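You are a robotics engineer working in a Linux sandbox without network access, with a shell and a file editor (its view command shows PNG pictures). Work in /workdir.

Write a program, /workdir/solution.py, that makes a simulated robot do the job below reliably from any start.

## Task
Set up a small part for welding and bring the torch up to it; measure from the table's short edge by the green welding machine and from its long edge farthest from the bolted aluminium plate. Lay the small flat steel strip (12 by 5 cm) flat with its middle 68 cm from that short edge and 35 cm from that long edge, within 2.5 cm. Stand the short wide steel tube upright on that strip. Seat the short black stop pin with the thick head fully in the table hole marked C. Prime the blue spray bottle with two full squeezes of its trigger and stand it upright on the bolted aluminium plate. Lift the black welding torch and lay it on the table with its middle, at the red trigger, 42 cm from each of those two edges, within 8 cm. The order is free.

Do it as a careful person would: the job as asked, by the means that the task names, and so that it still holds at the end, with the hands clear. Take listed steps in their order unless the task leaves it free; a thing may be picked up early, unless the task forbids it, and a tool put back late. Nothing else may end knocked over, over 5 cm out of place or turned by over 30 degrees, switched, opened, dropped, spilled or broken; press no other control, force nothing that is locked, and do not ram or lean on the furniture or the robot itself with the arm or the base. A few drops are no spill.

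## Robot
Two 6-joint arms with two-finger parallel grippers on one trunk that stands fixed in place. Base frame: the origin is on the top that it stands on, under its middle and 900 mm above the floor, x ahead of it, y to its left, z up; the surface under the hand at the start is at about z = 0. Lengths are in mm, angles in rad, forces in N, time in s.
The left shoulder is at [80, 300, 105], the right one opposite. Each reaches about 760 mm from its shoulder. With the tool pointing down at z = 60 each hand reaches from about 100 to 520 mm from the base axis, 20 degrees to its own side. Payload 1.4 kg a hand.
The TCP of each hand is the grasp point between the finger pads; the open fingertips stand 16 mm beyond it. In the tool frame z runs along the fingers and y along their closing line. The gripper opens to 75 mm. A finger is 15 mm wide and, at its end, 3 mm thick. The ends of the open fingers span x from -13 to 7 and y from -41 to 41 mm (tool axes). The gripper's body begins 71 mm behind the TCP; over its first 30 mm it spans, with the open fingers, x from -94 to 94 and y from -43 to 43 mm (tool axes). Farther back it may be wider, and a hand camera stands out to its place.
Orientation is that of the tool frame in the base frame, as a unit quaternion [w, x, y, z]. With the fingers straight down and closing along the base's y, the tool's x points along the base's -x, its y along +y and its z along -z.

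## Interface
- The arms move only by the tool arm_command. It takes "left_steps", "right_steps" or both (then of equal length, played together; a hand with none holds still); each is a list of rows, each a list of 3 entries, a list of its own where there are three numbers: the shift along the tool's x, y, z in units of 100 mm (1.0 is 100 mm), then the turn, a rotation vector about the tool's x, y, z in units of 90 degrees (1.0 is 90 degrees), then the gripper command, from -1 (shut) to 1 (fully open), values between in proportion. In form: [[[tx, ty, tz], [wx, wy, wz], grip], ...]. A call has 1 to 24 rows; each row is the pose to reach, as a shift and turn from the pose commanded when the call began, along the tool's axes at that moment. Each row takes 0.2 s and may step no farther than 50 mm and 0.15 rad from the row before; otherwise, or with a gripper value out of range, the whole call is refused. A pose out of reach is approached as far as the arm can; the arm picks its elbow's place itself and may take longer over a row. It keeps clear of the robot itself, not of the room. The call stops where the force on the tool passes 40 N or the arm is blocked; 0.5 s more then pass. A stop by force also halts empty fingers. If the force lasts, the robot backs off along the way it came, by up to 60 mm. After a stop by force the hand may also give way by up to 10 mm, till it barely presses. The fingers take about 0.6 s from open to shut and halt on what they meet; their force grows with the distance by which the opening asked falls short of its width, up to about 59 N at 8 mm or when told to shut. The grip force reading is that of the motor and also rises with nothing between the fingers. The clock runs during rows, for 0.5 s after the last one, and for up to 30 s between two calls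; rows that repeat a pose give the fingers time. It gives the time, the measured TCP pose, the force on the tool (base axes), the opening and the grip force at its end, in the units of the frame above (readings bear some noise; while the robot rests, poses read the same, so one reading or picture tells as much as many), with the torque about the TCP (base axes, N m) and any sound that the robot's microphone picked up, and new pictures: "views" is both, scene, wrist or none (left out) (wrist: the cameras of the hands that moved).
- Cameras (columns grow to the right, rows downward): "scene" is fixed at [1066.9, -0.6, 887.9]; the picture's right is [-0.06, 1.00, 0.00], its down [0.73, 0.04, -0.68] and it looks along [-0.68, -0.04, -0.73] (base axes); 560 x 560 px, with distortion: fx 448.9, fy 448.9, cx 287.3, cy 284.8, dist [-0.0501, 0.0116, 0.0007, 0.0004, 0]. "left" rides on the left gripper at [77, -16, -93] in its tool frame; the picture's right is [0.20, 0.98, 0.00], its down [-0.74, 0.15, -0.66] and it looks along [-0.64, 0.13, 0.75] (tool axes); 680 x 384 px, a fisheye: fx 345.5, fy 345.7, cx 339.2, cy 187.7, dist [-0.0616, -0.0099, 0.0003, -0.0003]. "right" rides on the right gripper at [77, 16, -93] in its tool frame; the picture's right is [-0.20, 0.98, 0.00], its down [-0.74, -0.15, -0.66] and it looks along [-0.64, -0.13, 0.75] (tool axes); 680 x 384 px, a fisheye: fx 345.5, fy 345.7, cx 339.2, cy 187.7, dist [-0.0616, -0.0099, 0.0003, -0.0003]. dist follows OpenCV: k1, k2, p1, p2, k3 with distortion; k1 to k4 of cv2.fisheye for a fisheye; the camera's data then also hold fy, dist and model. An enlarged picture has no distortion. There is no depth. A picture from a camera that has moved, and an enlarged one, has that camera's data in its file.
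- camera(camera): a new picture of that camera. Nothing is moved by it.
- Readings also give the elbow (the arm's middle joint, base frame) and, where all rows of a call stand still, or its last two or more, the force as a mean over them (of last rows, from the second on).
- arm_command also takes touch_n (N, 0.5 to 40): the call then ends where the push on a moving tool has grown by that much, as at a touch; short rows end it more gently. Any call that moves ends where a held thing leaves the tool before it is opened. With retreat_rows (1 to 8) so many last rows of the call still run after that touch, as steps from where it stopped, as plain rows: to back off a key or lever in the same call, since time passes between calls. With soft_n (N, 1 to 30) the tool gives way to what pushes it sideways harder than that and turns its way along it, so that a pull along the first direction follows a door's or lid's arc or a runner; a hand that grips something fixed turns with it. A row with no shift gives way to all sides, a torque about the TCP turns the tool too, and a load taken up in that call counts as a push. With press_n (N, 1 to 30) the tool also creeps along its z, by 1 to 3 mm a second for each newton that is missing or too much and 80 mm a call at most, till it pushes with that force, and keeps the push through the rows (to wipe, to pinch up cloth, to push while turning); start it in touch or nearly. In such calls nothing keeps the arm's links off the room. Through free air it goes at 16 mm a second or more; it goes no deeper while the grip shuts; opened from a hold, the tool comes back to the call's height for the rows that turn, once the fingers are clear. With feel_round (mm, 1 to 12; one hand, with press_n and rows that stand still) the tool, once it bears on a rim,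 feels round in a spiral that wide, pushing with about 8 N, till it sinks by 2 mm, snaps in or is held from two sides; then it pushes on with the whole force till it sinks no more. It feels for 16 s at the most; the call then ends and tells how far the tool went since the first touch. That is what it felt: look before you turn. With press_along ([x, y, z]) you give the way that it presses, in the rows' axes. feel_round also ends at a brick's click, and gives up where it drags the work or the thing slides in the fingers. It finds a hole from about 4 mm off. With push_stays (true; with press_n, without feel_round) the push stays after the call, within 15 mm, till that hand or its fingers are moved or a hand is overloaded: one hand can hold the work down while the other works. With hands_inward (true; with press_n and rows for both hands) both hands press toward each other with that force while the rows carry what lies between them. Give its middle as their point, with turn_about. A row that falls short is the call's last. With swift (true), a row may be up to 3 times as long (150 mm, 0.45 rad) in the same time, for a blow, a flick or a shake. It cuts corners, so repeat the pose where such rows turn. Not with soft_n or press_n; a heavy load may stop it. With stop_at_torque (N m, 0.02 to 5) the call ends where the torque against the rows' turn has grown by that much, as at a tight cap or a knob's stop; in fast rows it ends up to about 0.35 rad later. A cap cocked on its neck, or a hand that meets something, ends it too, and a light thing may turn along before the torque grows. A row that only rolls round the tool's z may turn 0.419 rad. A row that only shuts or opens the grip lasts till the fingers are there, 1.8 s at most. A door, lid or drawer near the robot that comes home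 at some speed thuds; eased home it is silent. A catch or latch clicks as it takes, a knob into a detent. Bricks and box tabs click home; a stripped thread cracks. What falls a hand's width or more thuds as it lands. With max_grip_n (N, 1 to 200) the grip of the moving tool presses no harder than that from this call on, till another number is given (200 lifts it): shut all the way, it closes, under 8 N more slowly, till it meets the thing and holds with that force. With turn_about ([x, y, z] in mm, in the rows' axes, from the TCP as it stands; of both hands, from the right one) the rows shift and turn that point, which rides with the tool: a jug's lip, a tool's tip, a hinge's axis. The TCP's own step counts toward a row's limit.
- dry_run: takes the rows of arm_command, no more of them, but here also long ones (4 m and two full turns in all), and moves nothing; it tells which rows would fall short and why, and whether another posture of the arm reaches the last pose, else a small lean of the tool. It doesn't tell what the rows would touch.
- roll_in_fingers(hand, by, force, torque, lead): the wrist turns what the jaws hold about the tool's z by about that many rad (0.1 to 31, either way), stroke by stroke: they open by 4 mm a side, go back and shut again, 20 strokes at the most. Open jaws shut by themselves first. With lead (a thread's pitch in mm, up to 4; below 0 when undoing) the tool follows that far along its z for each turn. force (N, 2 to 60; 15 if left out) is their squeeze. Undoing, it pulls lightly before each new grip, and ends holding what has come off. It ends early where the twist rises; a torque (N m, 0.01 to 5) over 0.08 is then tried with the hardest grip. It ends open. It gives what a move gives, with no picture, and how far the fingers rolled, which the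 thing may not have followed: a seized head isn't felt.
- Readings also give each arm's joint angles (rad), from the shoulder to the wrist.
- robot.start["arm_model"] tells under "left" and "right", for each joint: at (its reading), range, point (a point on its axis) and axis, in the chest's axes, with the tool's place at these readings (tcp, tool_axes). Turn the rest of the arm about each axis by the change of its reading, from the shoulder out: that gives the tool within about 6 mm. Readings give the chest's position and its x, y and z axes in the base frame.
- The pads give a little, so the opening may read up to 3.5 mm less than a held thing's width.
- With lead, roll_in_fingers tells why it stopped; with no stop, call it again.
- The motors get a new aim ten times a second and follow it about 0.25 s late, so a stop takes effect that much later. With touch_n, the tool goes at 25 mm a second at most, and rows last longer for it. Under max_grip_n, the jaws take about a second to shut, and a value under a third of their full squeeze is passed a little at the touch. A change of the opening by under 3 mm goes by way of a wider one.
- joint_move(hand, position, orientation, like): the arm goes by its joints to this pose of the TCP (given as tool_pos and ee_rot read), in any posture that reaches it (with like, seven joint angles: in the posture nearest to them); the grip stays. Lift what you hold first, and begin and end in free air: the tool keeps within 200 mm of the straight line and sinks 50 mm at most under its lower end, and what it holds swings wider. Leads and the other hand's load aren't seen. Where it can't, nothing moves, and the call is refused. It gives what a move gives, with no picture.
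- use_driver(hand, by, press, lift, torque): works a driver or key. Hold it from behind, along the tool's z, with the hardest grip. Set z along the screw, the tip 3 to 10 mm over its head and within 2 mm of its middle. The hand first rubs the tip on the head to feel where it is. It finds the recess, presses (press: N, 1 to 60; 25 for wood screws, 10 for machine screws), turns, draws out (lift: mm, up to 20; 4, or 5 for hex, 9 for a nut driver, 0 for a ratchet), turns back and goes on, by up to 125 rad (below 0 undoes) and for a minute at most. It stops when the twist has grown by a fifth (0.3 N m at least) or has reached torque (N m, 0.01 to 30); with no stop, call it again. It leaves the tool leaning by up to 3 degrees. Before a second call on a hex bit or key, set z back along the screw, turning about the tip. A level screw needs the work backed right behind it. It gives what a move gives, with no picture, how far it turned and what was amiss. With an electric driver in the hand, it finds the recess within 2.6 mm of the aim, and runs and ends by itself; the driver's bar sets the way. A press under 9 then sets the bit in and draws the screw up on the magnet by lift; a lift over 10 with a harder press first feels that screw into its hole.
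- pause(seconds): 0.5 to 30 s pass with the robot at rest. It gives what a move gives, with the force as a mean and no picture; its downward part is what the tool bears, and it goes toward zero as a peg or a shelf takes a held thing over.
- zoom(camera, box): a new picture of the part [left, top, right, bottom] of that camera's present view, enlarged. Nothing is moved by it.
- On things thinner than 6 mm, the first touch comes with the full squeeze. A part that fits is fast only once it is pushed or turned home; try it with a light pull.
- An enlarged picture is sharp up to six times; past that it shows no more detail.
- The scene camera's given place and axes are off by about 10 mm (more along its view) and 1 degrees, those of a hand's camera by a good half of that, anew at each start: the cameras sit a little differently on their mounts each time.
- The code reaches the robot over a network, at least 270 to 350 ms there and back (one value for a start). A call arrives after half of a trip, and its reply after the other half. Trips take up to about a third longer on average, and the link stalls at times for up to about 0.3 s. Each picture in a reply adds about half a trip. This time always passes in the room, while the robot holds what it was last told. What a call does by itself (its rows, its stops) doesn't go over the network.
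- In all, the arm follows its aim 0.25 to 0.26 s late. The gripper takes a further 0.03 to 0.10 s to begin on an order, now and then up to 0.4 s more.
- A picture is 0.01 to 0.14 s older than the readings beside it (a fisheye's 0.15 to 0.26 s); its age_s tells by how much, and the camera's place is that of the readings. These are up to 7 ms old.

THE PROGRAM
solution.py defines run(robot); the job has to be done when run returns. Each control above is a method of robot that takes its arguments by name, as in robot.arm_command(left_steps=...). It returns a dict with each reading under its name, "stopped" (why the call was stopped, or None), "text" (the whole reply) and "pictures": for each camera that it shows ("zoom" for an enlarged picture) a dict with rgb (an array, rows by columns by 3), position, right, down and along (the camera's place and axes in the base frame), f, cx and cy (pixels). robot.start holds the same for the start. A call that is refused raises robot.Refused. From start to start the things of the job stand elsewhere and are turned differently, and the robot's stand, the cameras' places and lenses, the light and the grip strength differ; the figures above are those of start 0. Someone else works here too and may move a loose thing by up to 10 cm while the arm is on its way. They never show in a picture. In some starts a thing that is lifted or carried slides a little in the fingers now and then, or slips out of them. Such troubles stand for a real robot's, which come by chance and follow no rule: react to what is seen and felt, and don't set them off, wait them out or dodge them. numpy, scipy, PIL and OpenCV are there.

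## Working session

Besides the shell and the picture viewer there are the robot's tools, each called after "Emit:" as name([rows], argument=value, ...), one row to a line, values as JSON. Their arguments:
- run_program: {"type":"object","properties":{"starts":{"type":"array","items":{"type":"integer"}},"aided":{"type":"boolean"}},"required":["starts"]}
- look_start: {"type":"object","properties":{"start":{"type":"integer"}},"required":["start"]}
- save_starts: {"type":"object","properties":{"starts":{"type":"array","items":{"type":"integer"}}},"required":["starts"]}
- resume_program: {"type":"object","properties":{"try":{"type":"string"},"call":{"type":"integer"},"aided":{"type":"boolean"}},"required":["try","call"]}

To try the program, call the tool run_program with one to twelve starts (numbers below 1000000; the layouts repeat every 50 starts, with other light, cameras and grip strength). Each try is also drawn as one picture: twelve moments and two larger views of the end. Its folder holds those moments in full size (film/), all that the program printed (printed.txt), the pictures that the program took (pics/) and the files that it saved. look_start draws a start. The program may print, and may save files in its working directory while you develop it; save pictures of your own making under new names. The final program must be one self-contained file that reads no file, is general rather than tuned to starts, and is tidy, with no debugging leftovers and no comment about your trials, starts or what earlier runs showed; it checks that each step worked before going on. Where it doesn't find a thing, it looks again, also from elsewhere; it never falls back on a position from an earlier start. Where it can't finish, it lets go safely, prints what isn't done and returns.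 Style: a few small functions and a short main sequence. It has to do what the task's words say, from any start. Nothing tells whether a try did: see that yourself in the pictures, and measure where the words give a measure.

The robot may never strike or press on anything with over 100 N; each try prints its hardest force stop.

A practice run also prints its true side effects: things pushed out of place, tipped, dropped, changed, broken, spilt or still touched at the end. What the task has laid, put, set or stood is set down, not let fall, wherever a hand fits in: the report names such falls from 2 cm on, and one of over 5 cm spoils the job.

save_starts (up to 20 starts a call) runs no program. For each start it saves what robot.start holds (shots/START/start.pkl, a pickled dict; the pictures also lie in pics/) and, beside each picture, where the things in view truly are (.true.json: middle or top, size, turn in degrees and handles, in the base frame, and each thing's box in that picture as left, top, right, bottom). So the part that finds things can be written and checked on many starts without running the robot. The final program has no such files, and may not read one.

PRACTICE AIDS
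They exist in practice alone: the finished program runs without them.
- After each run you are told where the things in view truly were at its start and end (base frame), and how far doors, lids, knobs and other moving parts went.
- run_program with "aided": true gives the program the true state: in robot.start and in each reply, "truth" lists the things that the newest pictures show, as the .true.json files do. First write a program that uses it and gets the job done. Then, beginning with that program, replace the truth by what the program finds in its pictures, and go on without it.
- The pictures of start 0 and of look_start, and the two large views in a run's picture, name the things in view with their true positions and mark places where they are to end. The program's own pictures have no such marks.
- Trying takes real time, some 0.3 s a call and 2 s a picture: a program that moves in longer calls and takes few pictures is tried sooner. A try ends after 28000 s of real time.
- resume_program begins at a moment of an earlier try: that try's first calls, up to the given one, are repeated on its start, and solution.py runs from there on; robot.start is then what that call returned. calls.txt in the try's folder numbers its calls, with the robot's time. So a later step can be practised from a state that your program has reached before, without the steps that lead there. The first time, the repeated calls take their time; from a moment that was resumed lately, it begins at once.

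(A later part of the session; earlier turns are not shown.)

```bash
cd /workdir && cat src/a_geom.py src/b_grid.py src/c_kin.py
```

```text
"""Set up a small part for welding on a fixture table and bring the torch up to it.

The grid of holes in the table is the common ruler: every picture is registered on it, which
gives the true place of the camera, and so of the fingers and of the things in view.
Lengths are in mm, angles in rad; a pose is a 4 x 4 matrix in the base frame.
"""
from collections import Counter, namedtuple
from contextlib import suppress
from copy import copy
from itertools import product

import cv2
import numpy as np
from numpy.lib.stride_tricks import sliding_window_view
from numpy.linalg import inv
from scipy import ndimage
from scipy.optimize import least_squares
from scipy.spatial import ConvexHull
from scipy.spatial.transform import Rotation

PITCH, BIG_HOLE, SMALL_HOLE = 50.8, 8.0, 4.0


# ---------------------------------------------------------------- geometry

def turn(vector):
    vector = np.asarray(vector, float)
    return Rotation.from_rotvec(vector.reshape(-1, 3)).as_matrix().reshape(vector.shape + (3,))


def turn_of(matrix):
    return Rotation.from_matrix(matrix.reshape(-1, 3, 3)).as_rotvec().reshape(matrix.shape[:-1])


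def pose(place=(0, 0, 0), axes=np.eye(3)):
    result = np.zeros(np.broadcast_shapes(np.shape(place)[:-1], np.shape(axes)[:-2]) + (4, 4))
    result[..., :3, :3], result[..., :3, 3], result[..., 3, 3] = axes, place, 1
    return result


def upright(x, y, z=0.0, yaw=0.0):
    return pose((x, y, z), turn((0, 0, yaw)))


def yaw_of(frame):
    return np.arctan2(frame[1, 0], frame[0, 0])


def carry(frame, points):
    """Points of a frame, or of many frames, in the frame outside it."""
    points = np.asarray(points, float)
    origin = frame[..., :3, 3]
    return points @ frame[..., :3, :3].swapaxes(-1, -2) + (origin[..., None, :] if points.ndim > 1 else origin)


def nudged(frame, change):
    """The frame shifted by change[:3] and turned on the spot by change[3:], in outer axes."""
    change = np.asarray(change, float)
    return pose(frame[..., :3, 3] + change[..., :3], turn(change[..., 3:]) @ frame[..., :3, :3])


def raised(frame, height):
    return pose((0, 0, height)) @ frame


def backed(tool, distance):
    return tool @ pose((0, 0, -distance))


def gap(start, end):
    """The change that nudges start into end."""
    spin = end[..., :3, :3] @ start[..., :3, :3].swapaxes(-1, -2)
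    return np.concatenate([end[..., :3, 3] - start[..., :3, 3], turn_of(spin)], -1)


def between(start, end, shares):
    """Poses at these shares of the straight way from start to end."""
    return nudged(start, np.asarray(shares, float)[:, None] * gap(start, end))


def length(vectors):
    return np.linalg.norm(vectors, axis=-1)


def unit(vectors):
    return vectors / (length(vectors)[..., None] + 1e-12)


def at_height(points, z):
    points = np.asarray(points, float)
    return np.concatenate([points[..., :2], np.full(points.shape[:-1] + (1,), float(z))], -1)


def circle(radius, count=24):
    angles = np.arange(count) * 2 * np.pi / count
    return radius * np.c_[np.cos(angles), np.sin(angles)]


def sample(image, pixels):
    """Bilinear samples of an image; NaN outside it."""
    flat = np.nan_to_num(pixels, nan=-9).astype(np.float32).reshape(-1, 2)
    rows = np.pad(flat, ((0, 1024 - len(flat) % 1024), (0, 0))).reshape(-1, 1024, 2)
    values = cv2.remap(image, rows, None, cv2.INTER_LINEAR, borderValue=(np.nan,) * 4)
    return values.reshape(-1, *image.shape[2:])[:len(flat)].reshape(pixels.shape[:-1] + image.shape[2:])


# ---------------------------------------------------------------- pictures

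class View:
    """A picture with its lens and the pose of its camera."""

    def __init__(self, picture):
        self.log = np.log(cv2.GaussianBlur(picture["rgb"].astype(np.float32), (0, 0), 0.7) + 12)
        self.table_colour = np.median(self.log.reshape(-1, 3), 0)
        axes = np.c_[picture["right"], picture["down"], picture["along"]]
        self.told = pose(picture["position"], Rotation.from_matrix(axes).as_matrix())
        self.pose, self.doubt = self.told, None
        self.cover = np.full(self.log.shape[:2], 1e4, np.float32)
        self.focus = np.array([picture["f"], picture.get("fy", picture["f"])])
        self.centre = np.array([picture["cx"], picture["cy"]]) - 0.5
        self.model, self.dist = picture.get("model"), picture.get("dist")

    def to_pixels(self, local):
        """Pixels of points that are given in the camera's axes."""
        x, y, z = np.moveaxis(local, -1, 0)
        k = self.dist
        if self.model == "fisheye":
            side = np.hypot(x, y) + 1e-9
            angle = np.arctan2(side, z)
            scale = angle * np.polyval([k[3], k[2], k[1], k[0], 1], angle ** 2) / side
            scale = np.where(angle < 1.1, scale, np.nan)
            return np.stack([x * scale, y * scale], -1) * self.focus + self.centre
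        z = np.where(z > 0.5 * np.hypot(x, y), z, np.nan)
        a, b = x / z, y / z
        if self.model:
            r = a * a + b * b
            scale = np.polyval([k[4], k[1], k[0], 1], r)
            a, b = (a * scale + 2 * k[2] * a * b + k[3] * (r + 2 * a * a),
                    b * scale + 2 * k[3] * a * b + k[2] * (r + 2 * b * b))
        return np.stack([a, b], -1) * self.focus + self.centre

    def local(self, points):
        return (np.asarray(points, float) - self.pose[:3, 3]) @ self.pose[:3, :3]

    def project(self, points):
        return self.to_pixels(self.local(points))

    def top_view(self, image, low, high, step=1.0, z=0.0):
        """The image laid on the plane at height z (indexed by x, then y)."""
        xs, ys = np.arange(low[0], high[0], step), np.arange(low[1], high[1], step)
        points = at_height(np.stack(np.meshgrid(xs, ys, indexing="ij"), -1), z)
        pixels = self.project(points)
        return np.where(self.shows(pixels, points), sample(image, pixels), np.float32("nan"))

    def shows(self, pixels, points):
        """Whether nothing known is in front of these points at these pixels."""
        return sample(self.cover, pixels) > length(points - self.pose[:3, 3])

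    def without(self, bodies):
        """The view with what lies behind these convex bodies (sets of points) left out."""
        rest = copy(self)
        rest.cover = self.cover.copy()
        for points in bodies:
            pixels = self.project(points)
            pixels = pixels[np.isfinite(pixels).all(1)]
            if len(pixels) > 2:
                hull = cv2.convexHull(pixels.round().astype(np.int32))
                covered = cv2.fillConvexPoly(np.zeros(self.cover.shape, np.uint8), hull, 1) > 0
                rest.cover[covered] = np.minimum(rest.cover[covered], length(self.local(points)).min())
        return rest


# ---------------------------------------------------------------- the grid of holes

def rim_response(flat, radius):
    """How well a dark disc of this radius (in cells) fits at each cell of a top view."""
    along_x, along_y = (np.nan_to_num(g) for g in np.gradient(flat))
    weight = 1 / (np.hypot(along_x, along_y) + 0.06)
    reach = np.arange(-int(radius) - 3, int(radius) + 4)
    x, y = np.meshgrid(reach, reach, indexing="ij")
    distance = np.hypot(x, y) + 1e-6
    ring = np.exp(-0.5 * ((distance - radius) / 0.8) ** 2)
    ring /= ring.sum() * distance
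    return (cv2.filter2D(along_x * weight, -1, (ring * x).astype(np.float32))
            + cv2.filter2D(along_y * weight, -1, (ring * y).astype(np.float32)))


def peaks_of(response, least, apart):
    """Cells (with fractions) of the local maxima."""
    peaks = (response == ndimage.maximum_filter(response, apart)) & (response > least)
    i, j = np.array(np.nonzero(peaks[1:-1, 1:-1])) + 1
    sides = (response[i - 1, j], response[i + 1, j]), (response[i, j - 1], response[i, j + 1])
    shifts = [0.5 * (a - b) / np.minimum(a + b - 2 * response[i, j], -1e-6) for a, b in sides]
    return np.c_[i + shifts[0], j + shifts[1]]


def find_holes(view):
    """Middles of the holes in view, by the view's present pose, and which of them are big."""
    eye, ahead = view.pose[:3, 3], view.pose[:3, 2]
    half = np.clip(2.4 * eye[2], 350, 800)
    low = eye[:2] + ahead[:2] * eye[2] / max(-ahead[2], 0.6) - half
    flat = view.top_view(view.log.mean(2), low, low + 2 * half)
    holes, big = [], []
    for radius in (BIG_HOLE, SMALL_HOLE):
        cells = peaks_of(rim_response(flat, radius), 0.2, 21)
        core, middle, rim, around = (sample(flat, (cells[:, None] + circle(r))[..., ::-1]) for r in (2, 6, 9, radius + 7))
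        level = np.median(around, 1)
        depth = level - np.minimum(core.mean(1), middle.mean(1))
        alone = (depth > 0.12) & (level - around.min(1) < 0.55 * depth) & (level - rim.mean(1) < 0.55 * depth)
        wide = level - middle.mean(1) > 0.55 * depth
        near = np.linalg.norm(cells + low - eye[:2], axis=1) < 3.5 * eye[2]
        holes += list(cells[alone & near & (wide == (radius == BIG_HOLE))] + low)
        big += [radius == BIG_HOLE] * (len(holes) - len(big))
    return at_height(np.reshape(holes, (-1, 2)), 0), np.array(big, bool)


def on_table(eye, rays):
    return eye[:2] - rays[..., :2] * eye[2] / np.minimum(rays[..., 2:], -1e-3)


def grid_locks(view, holes, yaws, count=6):
    """Camera poses, near the present one, that put these holes on a square grid through the origin."""
    eye = view.pose[:3, 3]
    reach = np.linalg.norm(holes - eye, axis=1)
    rays = holes[np.argsort(reach)[:70]] - eye
    tilts = np.radians(np.linspace(-1, 1, 15) * (8 if eye[2] < 600 else 3.5))
    turns = turn(np.array(list(product(tilts, tilts, yaws))))
    rays = rays @ turns.transpose(0, 2, 1)
    rises = np.array([-18, -12, -6, 0, 6, 12, 18])
    waves = [on_table(eye + (0, 0, rise), rays).astype(np.float32) * np.float32(2 * np.pi / PITCH) for rise in rises]
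    sums = np.array([np.cos(wave).sum(1) + 1j * np.sin(wave).sum(1) for wave in waves])
    order = np.argsort(-np.abs(sums).sum(2), axis=None)[:count]
    return [pose(eye + (*(-np.angle(sums[r, t]) * PITCH / (2 * np.pi)), rises[r]), turns[t] @ view.pose[:3, :3])
            for r, t in zip(*np.unravel_index(order, sums.shape[:2]))]


def fit_to_holes(start, rays, slack):
    """Refine a camera pose on rays to holes (camera axes); gives it, the holes' nodes, which fit, and its covariance."""
    rays = rays / np.linalg.norm(rays, axis=1, keepdims=True)
    hits = on_table(start[:3, 3], rays @ start[:3, :3].T)
    nodes = at_height(np.round(hits / PITCH) * PITCH, 0)
    near = np.linalg.norm(hits - nodes[:, :2], axis=1) < slack

    def misses(change):
        frame = nudged(start, change)
        to_nodes = nodes - frame[:3, 3]
        distance = np.linalg.norm(to_nodes, axis=1, keepdims=True)
        return (to_nodes / distance - rays @ frame[:3, :3].T) / (0.0015 + 0.25 / distance)

    fit = least_squares(lambda change: np.r_[misses(change)[near].ravel(), change[:3] / 30, change[3:] / 0.15],
                        np.zeros(6), loss="soft_l1" if slack > 5 else "cauchy", x_scale=[1, 1, 1, 0.004, 0.004, 0.004])
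    return nudged(start, fit.x), nodes, length(misses(fit.x)) < 1.5, inv(fit.jac.T @ fit.jac)


def register(view, most_yaw=7.5, most_shift=36):
    """Correct the view's pose on a grid with a big hole at the origin; gives the holes matched, none if it fails."""
    guess, yaws = view.pose, np.radians(np.arange(-most_yaw, most_yaw + 0.1, 1.5))
    holes, big = find_holes(view)
    if len(holes) < 8:
        return holes[:0]
    rays = view.local(holes)
    fits = [fit_to_holes(fit_to_holes(lock, rays, 12)[0], rays, 5) for lock in grid_locks(view, holes, yaws)]
    view.pose = max(fits, key=lambda fit: fit[2].sum())[0]
    holes, big = find_holes(view)
    rays = view.local(holes)
    found, nodes, fitting, doubt = fit_to_holes(fit_to_holes(view.pose, rays, 5)[0], rays, 3)
    odd = np.mean(np.r_[(np.round(nodes.sum(1) / PITCH) % 2 == big)[fitting], 0.5]) > 0.5
    shifts = [PITCH * np.array([i, j, 0]) for i, j in product(range(-2, 3), repeat=2) if (i + j) % 2 == odd]
    shift = min(shifts, key=lambda s: np.linalg.norm(found[:3, 3] + s - guess[:3, 3]))
    found[:3, 3] += shift
    good = fitting.sum() >= max(9, 0.4 * len(holes)) and length(gap(guess, found)[:3]) < most_shift
    view.pose, view.doubt = (found, doubt) if good else (guess, None)
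    return nodes[fitting] + shift if good else holes[:0]


# ---------------------------------------------------------------- the robot's build

FOOT, FOOT_PLATE = np.array([(60, 300, 0), (45, 110, 10)])
LINKS = np.array([(20, 0, 105), (0, 0, 264), (-60, 0, 245), (0, 0, 74), (0, 0, 0), (43.5, 0, 166.5)])
JOINT_AXES = np.eye(3)[[2, 1, 1, 1, 0, 2]]
JOINT_LOW = np.array([-2.5, -1.53, 0.04, -1.535, -1.535, -2.055])
JOINT_HIGH = np.array([2.5, 2.05, 3.05, 1.535, 1.535, 2.055])
WIDE_OPEN, FINGERTIP = 75.0, 16.0
# One finger as its camera sees it, with y counted outward from the pad.
FINGER_OUTLINE = np.array([(7, 18, -40), (7, 11.5, -25), (7, 6.3, -10), (7, 4.8, 0), (7, 3.3, 8), (7, 2.2, 13.5),
                           (4.5, 2.6, 16), (-3.5, 0.5, 16), (-8, 0, 8), (-15, 0, 0), (-22.1, 0, -10), (-30.2, 0, -22)])
# Slices of one finger: z, the x of its slanted edge, its thickness.
FINGER_SLICES = [(14.5, -6, 3), (8, -12, 3.6), (0, -19, 5), (-10, -28, 7), (-22, -40, 12), (-36, -58, 18), (-52, -97, 27)]


def links(joints):
    """Poses of the arm's links from its foot out, for one or many sets of joint angles; the last is the tool's."""
    spins = turn(JOINT_AXES * np.asarray(joints)[..., None])
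    frames = pose((spins @ LINKS[..., None])[..., 0], spins)
    for k in range(1, 6):
        frames[..., k, :, :] = frames[..., k - 1, :, :] @ frames[..., k, :, :]
    return frames


def joints_for(tool):
    """Joint angles that reach a tool pose (given from the arm's foot) with the elbow up."""
    x, y, z = np.moveaxis(carry(tool, -LINKS[5]), -1, 0)
    swing = np.arctan2(y, x)
    axes = turn(-swing[..., None] * JOINT_AXES[0]) @ tool[..., :3, :3]
    pitch = np.arctan2(axes[..., 0, 2], axes[..., 2, 2]) % (2 * np.pi)
    bend = -np.arcsin(np.clip(axes[..., 1, 2], -1, 1))
    roll = np.arctan2(axes[..., 1, 0], axes[..., 1, 1])
    out = np.hypot(x, y) - LINKS[0, 0] - LINKS[3, 2] * np.sin(pitch)
    up = z - LINKS[0, 2] - LINKS[3, 2] * np.cos(pitch)
    upper, fore = length(LINKS[1:3])
    cosine = np.clip((out ** 2 + up ** 2 - upper ** 2 - fore ** 2) / (2 * upper * fore), -1, 1)
    fold = np.arccos(cosine)
    shoulder = np.arctan2(out, up) - np.arctan2(fore * np.sin(fold), upper + fore * cosine)
    elbow = fold - np.arctan2(LINKS[2, 0], LINKS[2, 2])
    return np.stack([swing, shoulder, elbow, pitch - shoulder - elbow, bend, roll], -1)


def joint_room(joints):
    """How far the joints are from their ends, and the elbow from being stretched."""
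    return np.minimum(np.minimum(joints - JOINT_LOW, JOINT_HIGH - joints).min(-1), joints[..., 2] - 0.5)


def gravity_torques(frames):
    """Rough torques (N m) about the joints that bear the weight of the hand."""
    middle, torques = carry(frames[..., 5, :, :], (-43, 0, -110)), np.zeros(frames.shape[:-2])
    for k in range(1, 5):
        moment = np.cross(middle - frames[..., k - 1, :3, 3], (0, 0, -0.00981))
        torques[..., k] = (moment * (frames[..., k, :3, :3] @ JOINT_AXES[k])).sum(-1)
    return torques


def tools_at(places, headings, leans):
    """Tool poses of all these kinds: fingers down and closing across the heading, then leaned to point along it."""
    return np.array([pose(place, turn((0, 0, heading)) @ turn((0, np.pi - lean, 0)))
                     for place, heading, lean in product(places, headings, leans)])


def fingers(opening, margin):
    """The ends and the roots of the two fingers and their rail, as convex sets of points in the tool frame."""
    rings = np.array([[(x, opening / 2 + y, z + margin) for x in (edge - margin, 7 + margin) for y in (-margin, thick + margin)]
                      for z, edge, thick in FINGER_SLICES])
    pieces = [rings[:5].reshape(-1, 3), rings[4:].reshape(-1, 3)]
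    return pieces + [piece * (1, -1, 1) for piece in pieces] + [np.array(list(product((-99, 6), range(-70, 71, 20), (-75, -68))))]


def hand_balls(side, opening):
    """Balls (x, y, z, radius) in the tool frame that fill the fingers, the gripper and its camera."""
    balls = [(78, -16 * side, -94, 22), (45, -10 * side, -104, 14), (15, -5 * side, -112, 14)]
    balls += [(-43.5, 0, z, 33) for z in (-105, -135, -165)] + [(-84, 0, -95, 18)]
    balls += [(x, y, -74, 15) for x in (-82, -57, -31, -6) for y in (-33, -11, 11, 33)]
    for (z, edge, thick), sign in product(FINGER_SLICES, (-1, 1)):
        xs = np.linspace(edge + thick / 2, 7 - thick / 2, 2 + int((7 - edge - thick) / max(thick, 8)))
        balls += [(x, sign * (opening + thick) / 2, z, thick / 2) for x in xs]
    return np.array(balls, float)


def arm_balls(frames):
    """Balls that fill the wrist and the forearm, for one or many postures."""
    wrist = carry(frames[..., 3, :, :], [(-70, 0, 0), (-45, 0, 25), (0, 0, -74)])
    forearm = carry(frames[..., 2, :, :], [(0, 0, -60), (0, 0, -120), (0, 0, -180)])
    return np.concatenate([wrist, forearm], -2), np.array([40, 34, 44, 34, 34, 34])


def to_segment(points, start, end):
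    along = (end - start)[..., None, :]
    points = points - start[..., None, :]
    share = np.clip((points * along).sum(-1) / (along ** 2).sum(-1), 0, 1)
    return length(points - share[..., None] * along)
```

```bash
cd /workdir && cat src/d_things.py src/e_see.py src/e_table.py
```

```text
# ---------------------------------------------------------------- the things

# Weights on log R, G, B that make a thing stand out from the table.
DARK, BLUE, STEEL, RED, ORANGE, GREEN, PALE = np.float32(
    [(-0.33, -0.33, -0.33), (-1, 0.2, 0.8), (-1.6, -0.3, 1.6), (1, -1, 0), (1, 0, -1), (-0.6, 1.3, -0.7), (0, 0, 0)])


def lathe(*rings, power=2.0):
    """Points of a body of rings, each (z, radius) or (z, half length, half width)."""
    ring = circle(1, 28)
    ring = np.sign(ring) * np.abs(ring) ** (2 / power)
    return np.concatenate([at_height(ring * radii, z) for z, *radii in rings])


def slab(profile, width):
    """Points of a prism across y with this (x, z) profile."""
    return np.array([(x, y, z) for x, z in profile for y in (-width / 2, width / 2)], float)


def block(x0, x1, width, z0, z1):
    return slab(product((x0, x1), (z0, z1)), width)


def laid(points, z, x=0.0, y=0.0, yaw=0.0):
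    """Points of a body along z, laid along x at this height."""
    return carry(upright(x, y, z, yaw) @ pose(axes=turn((0, np.pi / 2, 0))), points)


# Tool poses on a thing, its width there, the opening to come with, a penalty, and a turn that shutting takes out.
Grip = namedtuple("Grip", "tools width opening cost skew", defaults=[np.eye(4)])
ALL_ROUND, ALONG, ACROSS = np.arange(24) * np.pi / 12, (0, np.pi), (np.pi / 2, -np.pi / 2)


class Thing:
    """A body of convex parts and flat marks, each with its colour cue; the ways to grip it; where it is believed to be."""

    def __init__(self, name, parts, probes=(), grips=(), period=2 * np.pi, lying=(), marks=(), extras=()):
        self.name, self.parts, self.marks, self.probes, self.grips = name, parts, marks, probes, grips
        self.period, self.rests = period, [np.eye(4), *lying]
        self.solids = [points for points, _ in parts] + list(extras)
        self.points = np.concatenate(self.solids)
        self.faces = [np.unique(ConvexHull(points).equations.round(4), axis=0) for points in self.solids]
        self.middle = (self.points.min(0) + self.points.max(0)) / 2
        self.radius = length(self.points - self.middle).max()
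        self.skin = skin_of(self.solids)
        self.flat = np.ptp(self.points[:, 2]) < 15
        self.pose, self.was_lifted = None, False

    def distance(self, points, frame=None):
        """Distance of points from the body; a lower bound where it is large."""
        local = carry(inv(self.pose if frame is None else frame), points.reshape(-1, 3))
        result = length(local - np.clip(local, self.points.min(0), self.points.max(0)))
        near = result < 70
        result[near] = np.min([(local[near] @ f[:, :3].T + f[:, 3]).max(1) for f in self.faces], 0)
        return result.reshape(points.shape[:-1])

    def place(self):
        return carry(self.pose, self.middle)

    def top(self):
        return carry(self.pose, self.points)[:, 2].max()

    def stands(self):
        return self.pose is not None and self.pose[2, 2] > 0.9

    def bodies(self):
        return [carry(self.pose, points) for points in self.solids]


def skin_of(parts, apart=18):
    """Points spread evenly over the hulls of these sets of points."""
    shares = np.array([(a, b, 8 - a - b) for a in range(9) for b in range(9 - a)]) / 8
    points = np.concatenate([(shares @ part[ConvexHull(part).simplices]).reshape(-1, 3) for part in parts])
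    points = points[np.argsort(-length(points - points.mean(0)))]
    return points[np.unique(np.floor(points / apart), axis=0, return_index=True)[1]]


def make_things():
    on_side = turn((0, np.pi / 2, 0))
    steep, slanted = (0, 0.2, -0.2), (0.5, 0.8, 1.0, -0.5, -0.8, -1.0)
    strip = Thing(
        "strip", [(block(-59.7, 59.7, 49.4, 5.4, 6), STEEL)],
        [(STEEL, list(product((-50, -25, 0, 25, 50), (-16, 0, 16), (5,))))],
        [Grip(tools_at([(x, 0, 17)], ALONG, [0]), 50, opening, abs(x) / 4 + (70 - opening) / 2)
         for x in (0, -22, 22) for opening in (70, 61)], np.pi, extras=[block(-60, 60, 50, 0, 6)])
    tube = Thing(
        "tube", [(lathe((0, 18.6), (30, 18.6)), PALE)], [(DARK, lathe((30, 12.5))[::2], lathe((30, 17.3))[::2])],
        [Grip(tools_at([(0, 0, 23)], ALL_ROUND, steep), 38, 64, 0),
         Grip(tools_at([(0, 0, 23)], ALL_ROUND, slanted), 38, 56, 8)],
        0, [pose((-15, 0, 19), on_side)],
        [(lathe((z, radius)), cue) for z in (0, 30) for radius, cue in ((16.2, DARK), (18.8, -DARK))])
    pin = Thing(
        "pin", [(lathe((22, 11.5), (23, 12.1), (63.8, 12.1), (64.7, 11.2)), DARK), (lathe((0, 5.2), (2, 7.2), (22, 7.2)), PALE)],
        [(DARK, np.r_[lathe((30, 7), (55, 7))[::7], [(0, 0, 10), (0, 0, 20), (0, 0, 40)]])],
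        [Grip(tools_at([(0, 0, 52)], ALL_ROUND, [0]), 24.6, 56, 0),
         Grip(backed(tools_at([(0, 0, 45)], ALL_ROUND, steep + slanted), 7), 24.6, 48, 8)],
        0, [pose((-40, 0, 12.3), on_side)], [(lathe((64.7, 11.2)), DARK)])
    bottle = Thing("bottle", [
        (lathe((0, 38, 23), (5, 41, 26), (72, 41, 26), (88, 38.5, 24.5), (100, 33, 21.5), power=2.3), BLUE),
        (lathe((100, 33, 21.5), (120, 22, 16.5), (135, 15, 14), power=2.2), BLUE),
        (lathe((135, 13.7), (194, 13.3)), BLUE),
        (lathe((164, 16.3), (183, 16.3)), BLUE),
        (slab([(-32, 211), (-25, 221), (42, 224.5), (44, 205), (10, 194), (-16, 192.5)], 23), PALE),
        (slab([(-38, 185), (-32, 211), (-16, 192.5), (-32, 182)], 23), PALE),
        (block(44, 58, 16, 208, 223), BLUE),
        (slab([(31, 201), (40, 203), (47, 176), (40, 178)], 14), BLUE),
        (slab([(47, 176), (40, 178), (38, 157), (44, 157)], 14), BLUE)],
        [(BLUE, [(x, 0, 85) for x in (-32, -16, 0, 16, 32)] + [(0, 0, z) for z in (10, 110, 130, 150, 175)]
          + [(-32, 0, 10), (32, 0, 10), (51, 0, 215), (42, 0, 165), (41, 0, 185)])],
        [Grip(tools_at([(-3, 0, 208)], ALONG, (0.75, 0.9, 1.05, 1.2, 1.35)), 23, 75, 30 * skew ** 2, upright(0, 0, 0, skew))
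         for skew in np.arange(-5, 6) * 0.14]
        + [Grip(backed(tools_at([(0, 0, 144)], np.add.outer(ACROSS, (-0.2, 0, 0.2)).ravel(), (1.38, 1.5)), 4), 27, 48, 2)],
        lying=[pose((-70, 0, 26), on_side @ turn((0, 0, s * np.pi / 2))) for s in (-1, 1)])
    torch = Thing("torch", [
        (laid(lathe((-46, 17.8), (8, 17.8), (84, 17.2), (95, 13)), 17), DARK),
        (laid(lathe((-111, 12), (-46, 13.3)), 17), DARK),
        (np.array([(x, y, z) for x, y in ((33, -14), (33, -26), (82, -21), (82, -14)) for z in (11, 23)], float), RED),
        (laid(lathe((-1, 11), (30, 11), (52, 8)), 17, 201, -33, -0.785), ORANGE)],
        [(DARK, [(x, 0, 20) for x in range(-90, 91, 30)]), (RED, [(45, -22, 20), (70, -19, 20)]),
         (ORANGE, [(210, -42, 20), (227, -59, 20)])],
        [Grip(tools_at([(8, 0, 20)], [np.pi], [0]), 33, 70, 0), Grip(tools_at([(-10, 0, 20)], ALONG, [0]), 33, 70, 6)],
        extras=[laid(lathe((94, 8), (175, 8)), 17)])
    pendant = Thing(
        "pendant", [(block(-60, 60, 150, 0, 60), DARK)],
        [(GREEN, [(10, y, 66) for y in (-24, -12, 0, 12, 24)]), (RED, [(42, -54, 80), (42, -54, 88)])],
        extras=[block(-60, 60, 150, 60, 70), lathe((60, 9), (84, 9)) + (2, 61, 0), lathe((60, 17), (92, 17)) + (42, -54, 0)])
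    plate = Thing("plate", [(block(-135, 135, 260, 0, 13), PALE)], period=np.pi / 2)
    return {thing.name: thing for thing in (strip, tube, pin, bottle, torch, pendant, plate)}


# ---------------------------------------------------------------- finding things in pictures

ON_TABLE = np.diag([15, 15, 0, 0, 0, 0.15])[[0, 1, 5]]


def seen_from(eye, points):
    """A flat projection that suits these points, and the indices of their outline in it."""
    ahead = unit(points.mean(0) - eye)
    across = unit(np.cross(ahead, (0.31, 0.57, 0.76)))
    basis = np.c_[across, np.cross(ahead, across)]

    def flatten(others):
        return 100 * (others - eye) @ basis / np.maximum((others - eye) @ ahead, 1)[:, None]

    return flatten, ConvexHull(flatten(points)).vertices


def outline(view, thing, frame):
    """Points on the thing's outline and marks (its own axes), the way the line runs there, and their colour cues."""
    eye = carry(inv(frame), view.pose[:3, 3])
    marks = [(points, cue) for points, cue in thing.marks
             if unit(eye - points.mean(0)) @ unit(points.mean(0) - thing.middle) > 0.2]
    shapes = [(points, cue, *seen_from(eye, points)) for points, cue in thing.parts + marks]
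    found, solid = [], len(thing.parts)
    for k, (points, cue, _, order) in enumerate(shapes):
        sides = np.roll(points[order], -1, 0) - points[order]
        ends = np.cumsum(length(sides))
        steps = np.arange(1.0, ends[-1], np.clip(ends[-1] / 70, 2, 5))
        side = np.searchsorted(ends, steps)
        spots = points[order][side] + sides[side] - unit(sides[side]) * (ends[side] - steps)[:, None]
        shown = carry(frame, spots)[:, 2] > -3
        for others, _, flatten, corners in shapes[:k] + shapes[k + 1:solid] if k < solid else ():
            polygon = flatten(others[corners]).astype(np.float32)
            shown &= np.array([cv2.pointPolygonTest(polygon, spot, True) < -0.3 for spot in flatten(spots).tolist()])
        found.append(np.c_[spots, unit(sides[side]), np.tile(cue, (len(spots), 1))][shown])
    return np.split(np.concatenate(found), 3, axis=1)


def edge_normals(view, points, ways):
    """Pixels of outline points and the outward normals there."""
    pixels = view.project(points)
    along = unit(view.project(points + 0.1 * ways) - pixels)
    return pixels, np.c_[along[:, 1], -along[:, 0]]


def nearest_edges(image, pixels, normals, cues, reach):
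    """For each outline pixel: how far out the best edge lies, and its strength (NaN where it is hidden)."""
    steps = np.linspace(-reach, reach, 2 * int(2 * reach) + 1)
    spots = pixels[:, None] + normals[:, None] * steps[:, None]
    slopes = sample(image, spots - normals[:, None]) - sample(image, spots + normals[:, None])
    strength = np.where(cues.any(1)[:, None], (slopes * cues[:, None]).sum(2), length(slopes) * 0.58)
    weighted = np.nan_to_num(strength) * np.exp(-0.5 * (steps / reach) ** 2)
    best = np.clip(weighted.argmax(1), 1, len(steps) - 2)
    rows = np.arange(len(best))
    before, peak, after = (np.nan_to_num(strength[rows, best + k]) for k in (-1, 0, 1))
    fraction = np.clip(0.5 * (before - after) / np.minimum(before + after - 2 * peak, -1e-6), -1, 1)
    return steps[best] + fraction * (steps[1] - steps[0]), np.where(np.isnan(strength).any(1), np.nan, peak)


def trace(view, thing, frame, reach):
    """The outline's points with the edges found within reach (mm) of them: pixels, normals, weights, and how they fit."""
    points, ways, cues = outline(view, thing, frame)
    placed = carry(frame, points)
    pixels, normals = edge_normals(view, placed, ways @ frame[:3, :3].T)
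    scale = view.focus[0] / length(view.local(carry(frame, thing.middle)))
    span = max(reach * scale, 2)
    offsets, strengths = nearest_edges(view.log, pixels, normals, cues, span)
    shown = np.isfinite(strengths) & view.shows(pixels + span * normals, placed) & view.shows(pixels - span * normals, placed)
    weights = np.clip((strengths - 0.03) / 0.12, 0, 1)
    fits = weights * np.exp(-0.5 * offsets ** 2 / (0.5 + (1.15 * scale) ** 2))
    return [column[shown] for column in (points, pixels + normals * offsets[:, None], normals, weights, fits)]


def fit_outline(thing, frame, views, free=None, pivot=None, reaches=(8, 5, 3, 2)):
    """Move the frame until the thing's outline lies on edges in the views.

    It moves on the table, or by the free nudges (each as large as is likely) of a pivot that it hangs on.
    """
    if free is None:
        free = ON_TABLE if thing.period or frame[2, 2] < 0.9 else ON_TABLE[:2]
    pivot = frame if pivot is None else pivot
    hold, amounts = inv(pivot) @ frame, np.zeros(len(free))
    for reach in reaches:
        traces = [trace(view, thing, frame, reach) for view in views]

        def misses(trial):
            moved = nudged(pivot, trial @ free) @ hold
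            return np.concatenate([np.nan_to_num(((view.project(carry(moved, points)) - edges) * normals).sum(1)) * weights
                                   for view, (points, edges, normals, weights, _) in zip(views, traces)] + [trial])

        amounts = least_squares(misses, amounts, loss="cauchy", f_scale=reach / 2, max_nfev=12).x
        frame = nudged(pivot, amounts @ free) @ hold
    return frame


def support(thing, frame, views):
    """The share of the thing's visible outline that lies on an edge of its colour."""
    fits = np.concatenate([trace(view, thing, frame, 3)[-1] for view in views])
    return fits.sum() / (len(fits) + 8)


def likely_places(thing, views, low, high, rests, count):
    """Poses within a rectangle of the table at which the thing's colours show in the views."""
    step = 4.0 if thing.radius > 30 else 2.0
    border = int((thing.radius + 70) / step)
    layers = {}

    def shifted(view, cue, point):
        key = id(view), tuple(cue), round(point[2] / 5)
        if key not in layers:
            image = np.clip(view.log @ cue - view.table_colour @ cue, -0.4, 1.5)
            layers[key] = view.top_view(image, low - border * step, high + border * step, step, 5 * key[2])
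        i, j = np.clip(np.round(point[:2] / step).astype(int), 1 - border, border - 1)
        return layers[key][border + i:i - border, border + j:j - border]

    found = []
    for rest in rests:
        period = thing.period if rest[2, 2] > 0.9 else 2 * np.pi
        for yaw in np.arange(0, max(period, 0.1), np.pi / 18 if thing.radius > 50 else np.pi / 9):
            frame = upright(0, 0, 0, yaw) @ rest
            score = np.mean([probe_score(shifted, views, frame, *probe) for probe in thing.probes], 0)
            for cell in peaks_of(score, 0.05, 7):
                found.append((score[tuple(cell.round().astype(int))], upright(*(low + cell * step)) @ frame))
    chosen = []
    for _, frame in sorted(found, key=lambda entry: -entry[0]):
        if len(chosen) < count and all(differs(thing, frame, other) > 14 for other in chosen):
            chosen.append(frame)
    return chosen


def probe_score(shifted, views, frame, cue, points, around=None):
    """Map of how much more the colour cue shows at these points than at others; if none are named, round about them."""
    points = carry(frame, points)
    if around is None:
        around = at_height(points[(points[:, :2] @ circle(1, 12).T).argmax(0), :2] + circle(20, 12), 0)
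    else:
        around = carry(frame, around)
    inside, outside = (np.array([[shifted(view, cue, point) for point in group] for view in views]) for group in (points, around))
    level = np.sort(np.nan_to_num(outside, nan=0.1), 1)[:, [int(0.6 * len(around))]]
    return np.nansum(inside - level, (0, 1)) / np.maximum(np.isfinite(inside).sum((0, 1)), 0.7 * len(points) * np.sqrt(len(views)))


def differs(thing, one, other):
    """How far (mm) the thing's surface lies apart in two poses."""
    return thing.distance(carry(one, thing.points), other).max()


def finger_outline(opening):
    """Points along the outlines of both fingers, and the way that the outline runs there."""
    sides = np.diff(FINGER_OUTLINE, axis=0)
    points = (FINGER_OUTLINE[:-1, None] + sides[:, None] * np.linspace(0.1, 0.9, 4)[:, None]).reshape(-1, 3)
    points, ways = points + (0, opening / 2, 0), unit(np.repeat(sides, 4, 0))
    return np.r_[points, points * (1, -1, 1)], np.r_[-ways, ways * (1, -1, 1)]


def fit_mount(views, told):
    """The camera's true pose on the hand, from the outlines of the open fingers in its pictures."""
    lens = copy(views[0])
    image = np.mean([view.log for view in views], 0)
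    points, ways = finger_outline(WIDE_OPEN - 0.9)
    lens.pose = told
    _, normals = edge_normals(lens, points, ways)
    shifts = np.array(list(product(np.arange(-24, 24.1, 1.5), repeat=3)))
    pixels = lens.project(points[::3] - shifts[:, None])
    grey = image.mean(2)
    contrast = sample(grey, pixels + 3 * normals[::3]) - sample(grey, pixels - 3 * normals[::3])
    change = np.r_[shifts[np.clip(np.nan_to_num(contrast), -0.3, 0.4).sum(1).argmax()], 0, 0, 0]
    spread = np.array([7, 7, 7, 0.006, 0.006, 0.006])
    for reach in (5, 3, 2, 2):
        lens.pose = nudged(told, change)
        pixels, normals = edge_normals(lens, points, ways)
        offsets, strengths = nearest_edges(image, pixels, normals, np.tile(DARK, (len(points), 1)), reach)

        def misses(trial):
            lens.pose = nudged(told, trial)
            return np.r_[(((lens.project(points) - pixels) * normals).sum(1) - offsets) * (strengths > 0.06), trial / spread]

        change = least_squares(misses, change, loss="soft_l1", x_scale=spread).x
    return nudged(told, change)


# ---------------------------------------------------------------- the table, its plate and its marked hole

TABLE_HOLES = (18, 24)


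def grid_points(low, counts):
    return at_height(np.moveaxis(np.indices(counts), 0, -1) * PITCH + low[:2], 0)


def find_table(view, nodes):
    """The places of all the table's holes, and which of them were seen."""
    grid = grid_points(np.full(2, -40 * PITCH), (81, 81))
    seen = length(grid[..., None, :] - nodes).min(-1) < 1
    score = np.where(seen, 1, -0.1 * view.shows(view.project(grid), grid))
    sums = sliding_window_view(score, TABLE_HOLES).sum((2, 3))
    i, j = np.unravel_index(sums.argmax(), sums.shape)
    window = np.s_[i:i + TABLE_HOLES[0], j:j + TABLE_HOLES[1]]
    return grid[window], seen[window]


def find_plate(plate, views, holes, seen):
    """The plate is bolted square over a patch of holes; gives the pose at which its outline shows best."""
    hidden = sliding_window_view(seen, (5, 5)).sum((2, 3)) <= 2
    frames = [pose(middle) for middle in holes[2:-2, 2:-2][hidden]]
    return max(frames, key=lambda frame: support(plate, frame, views), default=None)


def likeness(patch, pattern, where):
    """Correlation of a patch with a pattern, after any even change of light across it is taken out."""
    where = where & np.isfinite(patch)
    if where.sum() < 150:
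        return 0.0
    light = np.c_[np.argwhere(where), np.ones(where.sum())]
    both = np.c_[patch[where], pattern[where]]
    one, other = unit((both - light @ np.linalg.lstsq(light, both, rcond=None)[0]).T)
    return one @ other


def marked_c(view, hole):
    """How well the view shows a painted ring round this hole with a letter C beside it."""
    x, y = np.mgrid[-36:37, -36:37]
    patch = view.top_view(view.log.mean(2), hole[:2] - 36, hole[:2] + 36.5)
    radius, letter_radius = np.hypot(x, y), np.hypot((x + 23.5) / 1.1, y)
    ring = likeness(patch, np.exp(-0.5 * (radius - 12.4) ** 2), abs(radius - 13) < 3)
    if abs(ring) < 0.45:
        return 0.0
    closed = np.clip(2.4 - abs(letter_radius - 6.3), 0, 1)
    letter, field = closed * np.clip(abs(x + 23.5) + np.where(y < 0, -2, 1), 0, 1), (abs(x + 24) < 10) & (abs(y) < 11)
    scores = [[likeness(np.sign(ring) * np.rot90(patch, k), shape, field) for shape in (letter, closed)] for k in range(4)]
    return max(as_c * (as_c > as_o) for as_c, as_o in scores)
```

```bash
cd /workdir && cat src/f_hand.py src/g_cell.py src/h_plan.py
```

```text
# ---------------------------------------------------------------- one arm

class Failed(Exception):
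    """A step did not work out."""


# How far an arm may differ from its readings: its foot, its joints' zeros, their sag, its camera's seat.
ARM_SPREADS = np.r_[[18] * 3, [0.05] * 6, [0.008] * 6, [0.5] * 3, [0.006] * 3]
# Where a hand looks from: its place from the arm's foot (y outward), heading and lean.
# The first is for the room beyond the table's end, and it rests at the last.
LOOKOUTS = [(120, 130, 200, 1.2, 0.5), (135, -50, 145, -1.0, 0.15), (205, -120, 180, -0.5, 0.6), (165, 20, 145, 0.0, 0.1)]


class Hand:
    """An arm with its gripper and camera. It learns its own errors from each picture that it registers."""

    def __init__(self, robot, name, origin):
        self.robot, self.name, self.side = robot, name, 1 if name == "left" else -1
        self.foot = origin + FOOT * (1, self.side, 1)
        self.lookouts = [tools_at([self.foot + (x, y * self.side, z)], [heading * self.side], [lean])[0]
                         for x, y, z, heading, lean in LOOKOUTS]
        self.errors, self.sightings, self.open_views = np.zeros(len(ARM_SPREADS)), [], []
        self.asked, self.clicks, self.resting = WIDE_OPEN, 0, False
        self.load = self.grip = self.hold = None
        self.note(robot.start)
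        first = View(robot.start["pictures"][name])
        self.told_mount = self.mount = inv(self.read) @ first.told
        self.learn(first)

    def note(self, reply):
        self.read = pose(reply[self.name + "_tool_pos"],
                         Rotation.from_quat(np.roll(reply[self.name + "_ee_rot"], -1)).as_matrix())
        self.joints = joints_for(pose(-FOOT * (1, self.side, 1)) @ self.read)
        self.opening = reply[self.name + "_opening"]
        self.clicks += "click" in str(reply.get("heard"))

    def holds(self):
        return self.load is not None and self.opening > self.grip.width - 8

    def held(self):
        """The pose of the load."""
        return self.tool() @ self.hold

    def true_links(self, joints, errors):
        bent = joints + errors[3:9] + errors[9:15] * gravity_torques(links(joints))
        return pose(self.foot + errors[:3]) @ links(bent)

    def tool(self):
        """The true pose of the tool."""
        return self.true_links(self.joints, self.errors)[5]

    def joints_at(self, tools):
        """What the joints read when the tool truly is at these poses."""
        bent = joints_for(pose(-self.foot - self.errors[:3]) @ tools)
        return bent - self.errors[3:9] - self.errors[9:15] * gravity_torques(links(bent))

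    def learn(self, view):
        """Give the view its true pose, from the holes where they show, and improve the arm's model by it."""
        if self.opening > WIDE_OPEN - 1 and len(self.open_views) < 8:
            self.open_views.append(view)
            self.mount = fit_mount(self.open_views, self.told_mount)
        view.pose = self.tool() @ nudged(self.mount, self.errors[15:])
        if len(register(view, *((3, 20) if len(self.sightings) > 3 else (7.5, 55)))):
            self.sightings.append((self.joints, view.pose, 6 * view.doubt))
            self.calibrate()
            view.pose = self.tool() @ nudged(self.mount, self.errors[15:])
        return view

    def calibrate(self):
        joints, cameras, doubts = (np.array(column) for column in zip(*self.sightings))
        noise = (1 + 2 * length(joints - self.joints))[:, None] * np.repeat([0.25, 0.001], 3)
        weights = inv(np.linalg.cholesky(doubts + np.eye(6) * noise[:, None] ** 2))

        def misses(amounts):
            errors = amounts * ARM_SPREADS
            expected = self.true_links(joints, errors)[:, 5] @ nudged(self.mount, errors[15:])
            return np.r_[(weights @ gap(expected, cameras)[..., None]).ravel(), amounts]

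        self.errors = least_squares(misses, self.errors / ARM_SPREADS, loss="soft_l1", f_scale=2).x * ARM_SPREADS

    def look(self):
        return self.learn(View(self.robot.camera(camera=self.name)["pictures"][self.name]))

    def rows(self, tools):
        """The argument of a call that leads through these true poses."""
        steps = inv(links(self.joints)[5]) @ links(self.joints_at(tools))[:, 5]
        grip = 2 * self.asked / WIDE_OPEN - 1
        return {self.name + "_steps": [[(step[:3, 3] / 100).tolist(), (turn_of(step[:3, :3]) * 2 / np.pi).tolist(), grip]
                                       for step in steps]}

    def reaches(self, tools):
        """Whether the robot, which keeps clear of itself, would go through these poses once it has got to the first."""
        text = self.robot.dry_run(**self.rows(np.r_[tools[:1], tools]))["text"]
        return "fall short" not in text or "fall short: row 1 (" in text

    def play(self, tools, **options):
        """Send one call through these true poses, and tell why it stopped early, if it did."""
        reply = self.robot.arm_command(**self.rows(tools), **options)
        self.note(reply)
        self.resting = False
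        return reply["stopped"] or any("out of reach" in key for key in reply)

    def move(self, goal, pace=30.0, **options):
        """Go straight to a pose, by up to pace (mm) a row, easing in and out."""
        while True:
            change = gap(self.tool(), goal)
            rows = int(1.6 * max(length(change[:3]), 300 * length(change[3:])) / pace) + 1
            shares = (1 - np.cos(np.linspace(0, np.pi, rows + 1)[1:25])) / 2
            stopped = self.play(between(self.tool(), goal, shares), **options)
            if stopped or rows <= 24:
                return stopped

    def settle(self, goal, within=1.0):
        """Correct for the joints' give until the tool stands at the pose."""
        for _ in range(4):
            change = gap(self.tool(), goal)
            if max(length(change[:3]), 100 * length(change[3:])) < within:
                return
            if self.move(goal):
                raise Failed(f"the {self.name} hand can't get to where it should")

    def set_grip(self, opening):
        self.asked = float(np.clip(opening, 0, WIDE_OPEN))
        self.play(self.tool()[None])

    def press(self, force, rows):
        """Creep down until the tool pushes with this force."""
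        tool = self.tool()
        self.play(np.array([tool] * rows), press_n=force, press_along=(-tool[2, :3]).tolist())

    def balls(self):
        """Balls that fill the whole arm as it stands."""
        frames = self.true_links(self.joints, self.errors)
        hand, (arm, radii) = hand_balls(self.side, self.opening), arm_balls(frames)
        upper = np.linspace(frames[0, :3, 3], frames[1, :3, 3], 5)
        centres = np.r_[carry(frames[5], hand[:, :3]), arm, upper, at_height(upper[:1], 40)]
        return centres, np.r_[hand[:, 3], radii, [52] * 6]

    def bodies(self):
        """Convex sets of points that cover the arm, for leaving it out of pictures."""
        centres, radii = self.balls()
        ball = unit(np.array([way for way in product((-1, 0, 1), repeat=3) if any(way)], float))
        arm = [centre + 1.25 * radius * ball for centre, radius in zip(centres, radii) if radius > 12]
        return arm + self.fingers() + [self.foot + FOOT_PLATE * list(product((-1, 1), (-1, 1), (0, 1)))]

    def fingers(self):
        return [carry(self.tool(), finger) for finger in fingers(self.opening, 1.5)]


# ---------------------------------------------------------------- the cell and its cameras

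class Cell:
    """The robot's hands, the scene camera and what is known of the table."""

    def __init__(self, robot):
        self.robot, self.things = robot, make_things()
        self.scene = View(robot.start["pictures"]["scene"])
        nodes = register(self.scene, most_shift=60)
        self.holes, self.seen = find_table(self.scene, nodes)
        shift, ahead = gap(self.scene.told, self.scene.pose)[:3], self.scene.pose[:3, 2]
        self.origin = shift - ahead * shift[2] / ahead[2]
        self.hands = [Hand(robot, name, self.origin) for name in ("right", "left")]
        self.hole_c, self.welder_side, self.squeezes = None, None, 0
        self.random = np.random.default_rng(0)

    def measurable(self):
        """Whether the landmarks that the job is measured from have been found."""
        return self.welder_side is not None and self.things["plate"].pose is not None

    def other(self, hand):
        return self.hands[hand is self.hands[0]]

    def placed(self, *spared):
        """The things whose places are known and that no hand holds."""
        spared += tuple(hand.load for hand in self.hands)
        return [thing for thing in self.things.values() if thing.pose is not None and thing not in spared]

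    def scene_view(self, centre, half):
        """An enlarged picture from the scene camera of what lies within half (mm) of a point."""
        size = half * self.scene.focus[0] / self.scene.local(centre)[2]
        box = np.r_[self.scene.project(centre) - size, self.scene.project(centre) + size]
        box = np.clip(box, 0, np.tile(self.scene.log.shape[1::-1], 2)).round().astype(int)
        view = View(self.robot.zoom(camera="scene", box=box.tolist())["pictures"]["zoom"])
        view.pose = self.scene.pose
        return view.without(self.hands[0].bodies() + self.hands[1].bodies())

    def hand_view(self, hand):
        view = hand.look()
        return view.without(hand.fingers() + self.other(hand).bodies())


# ---------------------------------------------------------------- planning

BACK, NEAR, LIFT, HOVER, ROOM = 66.0, 38.0, 40.0, 30.0, 20.0


def margins(cell, hand, tools, opening, spared=(), under_way=False):
    """How far (mm) the arm keeps from things, from the robot and from the joints' ends at each pose.

    Under way, its load and the table count too.
    """
    joints = hand.joints_at(tools)
    frames = hand.true_links(joints, hand.errors)
    balls = hand_balls(hand.side, opening)
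    if hand.load and under_way:
        balls = np.r_[balls, np.pad(carry(hand.hold, hand.load.skin), ((0, 0), (0, 1)))]
    own, (arm, arm_radii) = carry(tools, balls[:, :3]), arm_balls(frames)
    centres, radii = np.concatenate([own, arm], -2), np.r_[balls[:, 3], arm_radii]
    gaps = [thing.distance(centres) for thing in cell.placed(*spared)]
    gaps.append(to_segment(centres, cell.origin, cell.origin + (0, 0, 900)) - 45)
    heights = (centres[..., 2] - radii).min(-1)
    limits = [(np.min(gaps, 0) - radii).min(-1), 140 * joint_room(joints),
              heights - 15 if under_way else np.where(heights > -0.5, ROOM, heights)]
    shoulder, elbow = frames[..., 0, :3, 3], frames[..., 1, :3, 3]
    for start, end in ((shoulder, elbow), (shoulder, at_height(shoulder, 0))):
        limits.append((to_segment(own, start, end) - balls[:, 3]).min(-1) - 40)
    limits.append((length(np.maximum(abs(own - hand.foot) - FOOT_PLATE, 0)) - balls[:, 3]).min(-1) - 15)
    others, other_radii = cell.other(hand).balls()
    big, others, other_radii = radii > 14, others[other_radii > 14], other_radii[other_radii > 14]
    apart = length(centres[..., big, None, :] - others) - radii[big, None] - other_radii
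    return np.min(limits + [apart.min((-1, -2)) - 30], 0)


def work_margins(cell, hand, tools, opening, spared=()):
    """The margins for coming up to these poses along the fingers and for rising from them."""
    near = [margins(cell, hand, backed(tools, back), opening, spared) for back in (0, BACK / 3, BACK * 2 / 3, BACK)]
    return np.min(near + [140 * joint_room(hand.joints_at(raised(tools, LIFT)))], 0)


def way_through(start, stops):
    """Poses close together along straight legs."""
    legs = zip([start, *stops], stops)
    return np.concatenate([between(a, b, np.linspace(0, 1, 2 + int(extent(a, b) / 18))) for a, b in legs])


def extent(start, end):
    """How far the parts of a hand move between two poses."""
    change = gap(start, end)
    return length(change[..., :3]) + 120 * length(change[..., 3:])


def route(cell, hand, goal):
    """Stops on a short way to the goal that keeps clear of everything."""
    start, random = hand.tool(), cell.random
    tilt = 0 if hand.load else 0.35

    def clear(tools):
        return margins(cell, hand, tools, hand.opening, under_way=True)

    def stops_near(share):
        changes = random.normal(size=(250, 6)) * (60, 60, 45, tilt, tilt, 0.5) * random.uniform(0.2, 2, (250, 1))
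        stops = nudged(between(start, goal, [share]), changes + (0, 0, 25, 0, 0, 0))
        return stops[clear(stops) > ROOM]

    def ways():
        yield [goal]
        detours = [[stop, goal] for stop in stops_near(0.5)]
        detours += [[one, two, goal] for one, two in zip(stops_near(0.1), stops_near(0.9))]
        yield from sorted(detours, key=lambda way: extent(np.array([start, *way[:-1]]), np.array(way)).sum())

    best, ends = (-np.inf, None), clear(np.array([start, goal]))
    for way in ways():
        tools = way_through(start, way)
        needed = np.minimum(ends[0] + extent(start, tools) / 6, ends[1] + extent(tools, goal) / 6).clip(None, ROOM + 1) - 1
        margin = clear(tools)
        if (margin >= needed).all():
            return way
        best = max(best, ((margin - np.minimum(needed, 6)).min(), way), key=lambda entry: entry[0])
    if best[0] < 0:
        raise Failed(f"no free way for the {hand.name} hand")
    return best[1]


def travel(cell, hand, goal):
    for stop in route(cell, hand, goal):
        if hand.move(stop, 25 if hand.load else 40):
            raise Failed(f"the {hand.name} hand was stopped on its way")


def vantage(cell, hand, lookout):
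    """A pose with room for the hand near the lookout, another one each time; None if there is none."""
    spreads = np.linspace(0.3, 2.5, 60)[:, None] * (20, 20, 8, 0, 0, 0.2)
    tools = nudged(lookout, cell.random.normal(size=spreads.shape) * spreads)
    return next(iter(tools[margins(cell, hand, tools, hand.opening, under_way=True) > 12]), None)


def visit(cell, hand, lookout):
    """Go to a lookout; tells whether there was room."""
    tool = vantage(cell, hand, lookout)
    if tool is not None:
        travel(cell, hand, tool)
    return tool is not None


def rest(cell, *hands):
    for hand in hands or cell.hands:
        hand.resting = hand.resting or visit(cell, hand, hand.lookouts[-1])


def worth(hand, tools, margin):
    """How good these poses are to work in: roomy, with the joints far from their ends."""
    ease = np.minimum(joint_room(hand.joints_at(tools)), 0.5) - 0.5
    return np.where(margin > 3, np.minimum(margin, ROOM) + 12 * ease, -np.inf)


def room_at(cell, thing, ends):
    """How far the thing would be from the others, but for those that it rests on, in each of these poses."""
    points = carry(ends, thing.skin)
    others = [other for other in cell.placed(thing) if other.top() > points[..., 2].min() + 1]
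    return np.min([other.distance(points).min(-1) for other in others] + [np.full(len(ends), 999)], 0)


def end_worths(cell, hand, thing, tool, opening, ends):
    """How well each of the ends suits a hand that holds the thing with this tool pose on it."""
    puts = ends @ tool
    margin = np.minimum(work_margins(cell, hand, puts, opening, (thing,)), room_at(cell, thing, ends) - 4)
    return worth(hand, puts, margin) - extent(thing.pose @ tool, puts) / 100


def choose_grip(cell, thing, ends):
    """The hand, the grip and the tool pose on the thing with the most room for moving it to one of the ends, or None."""
    options = []
    for hand, grip in product(cell.hands, thing.grips):
        tools = grip.tools[joint_room(hand.joints_at(thing.pose @ grip.skew @ grip.tools)) > 0.05]
        if len(tools):
            picks = thing.pose @ grip.skew @ tools
            merit = worth(hand, picks, work_margins(cell, hand, picks, grip.opening)) - grip.cost
            merit -= extent(hand.tool(), picks) / 100
            options += [(merit[k], hand, grip, tools[k]) for k in np.nonzero(np.isfinite(merit))[0]]
    best = -np.inf, None
    for merit, hand, grip, tool in sorted(options, key=lambda option: -option[0]):
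        if merit + ROOM > best[0]:
            total = merit + end_worths(cell, hand, thing, tool, grip.opening, ends).max()
            pick = thing.pose @ grip.skew @ tool
            if total > best[0] and hand.reaches(np.array([backed(pick, back) for back in (BACK, NEAR, -3)])):
                best = total, (hand, grip, tool)
    return best[1]
```

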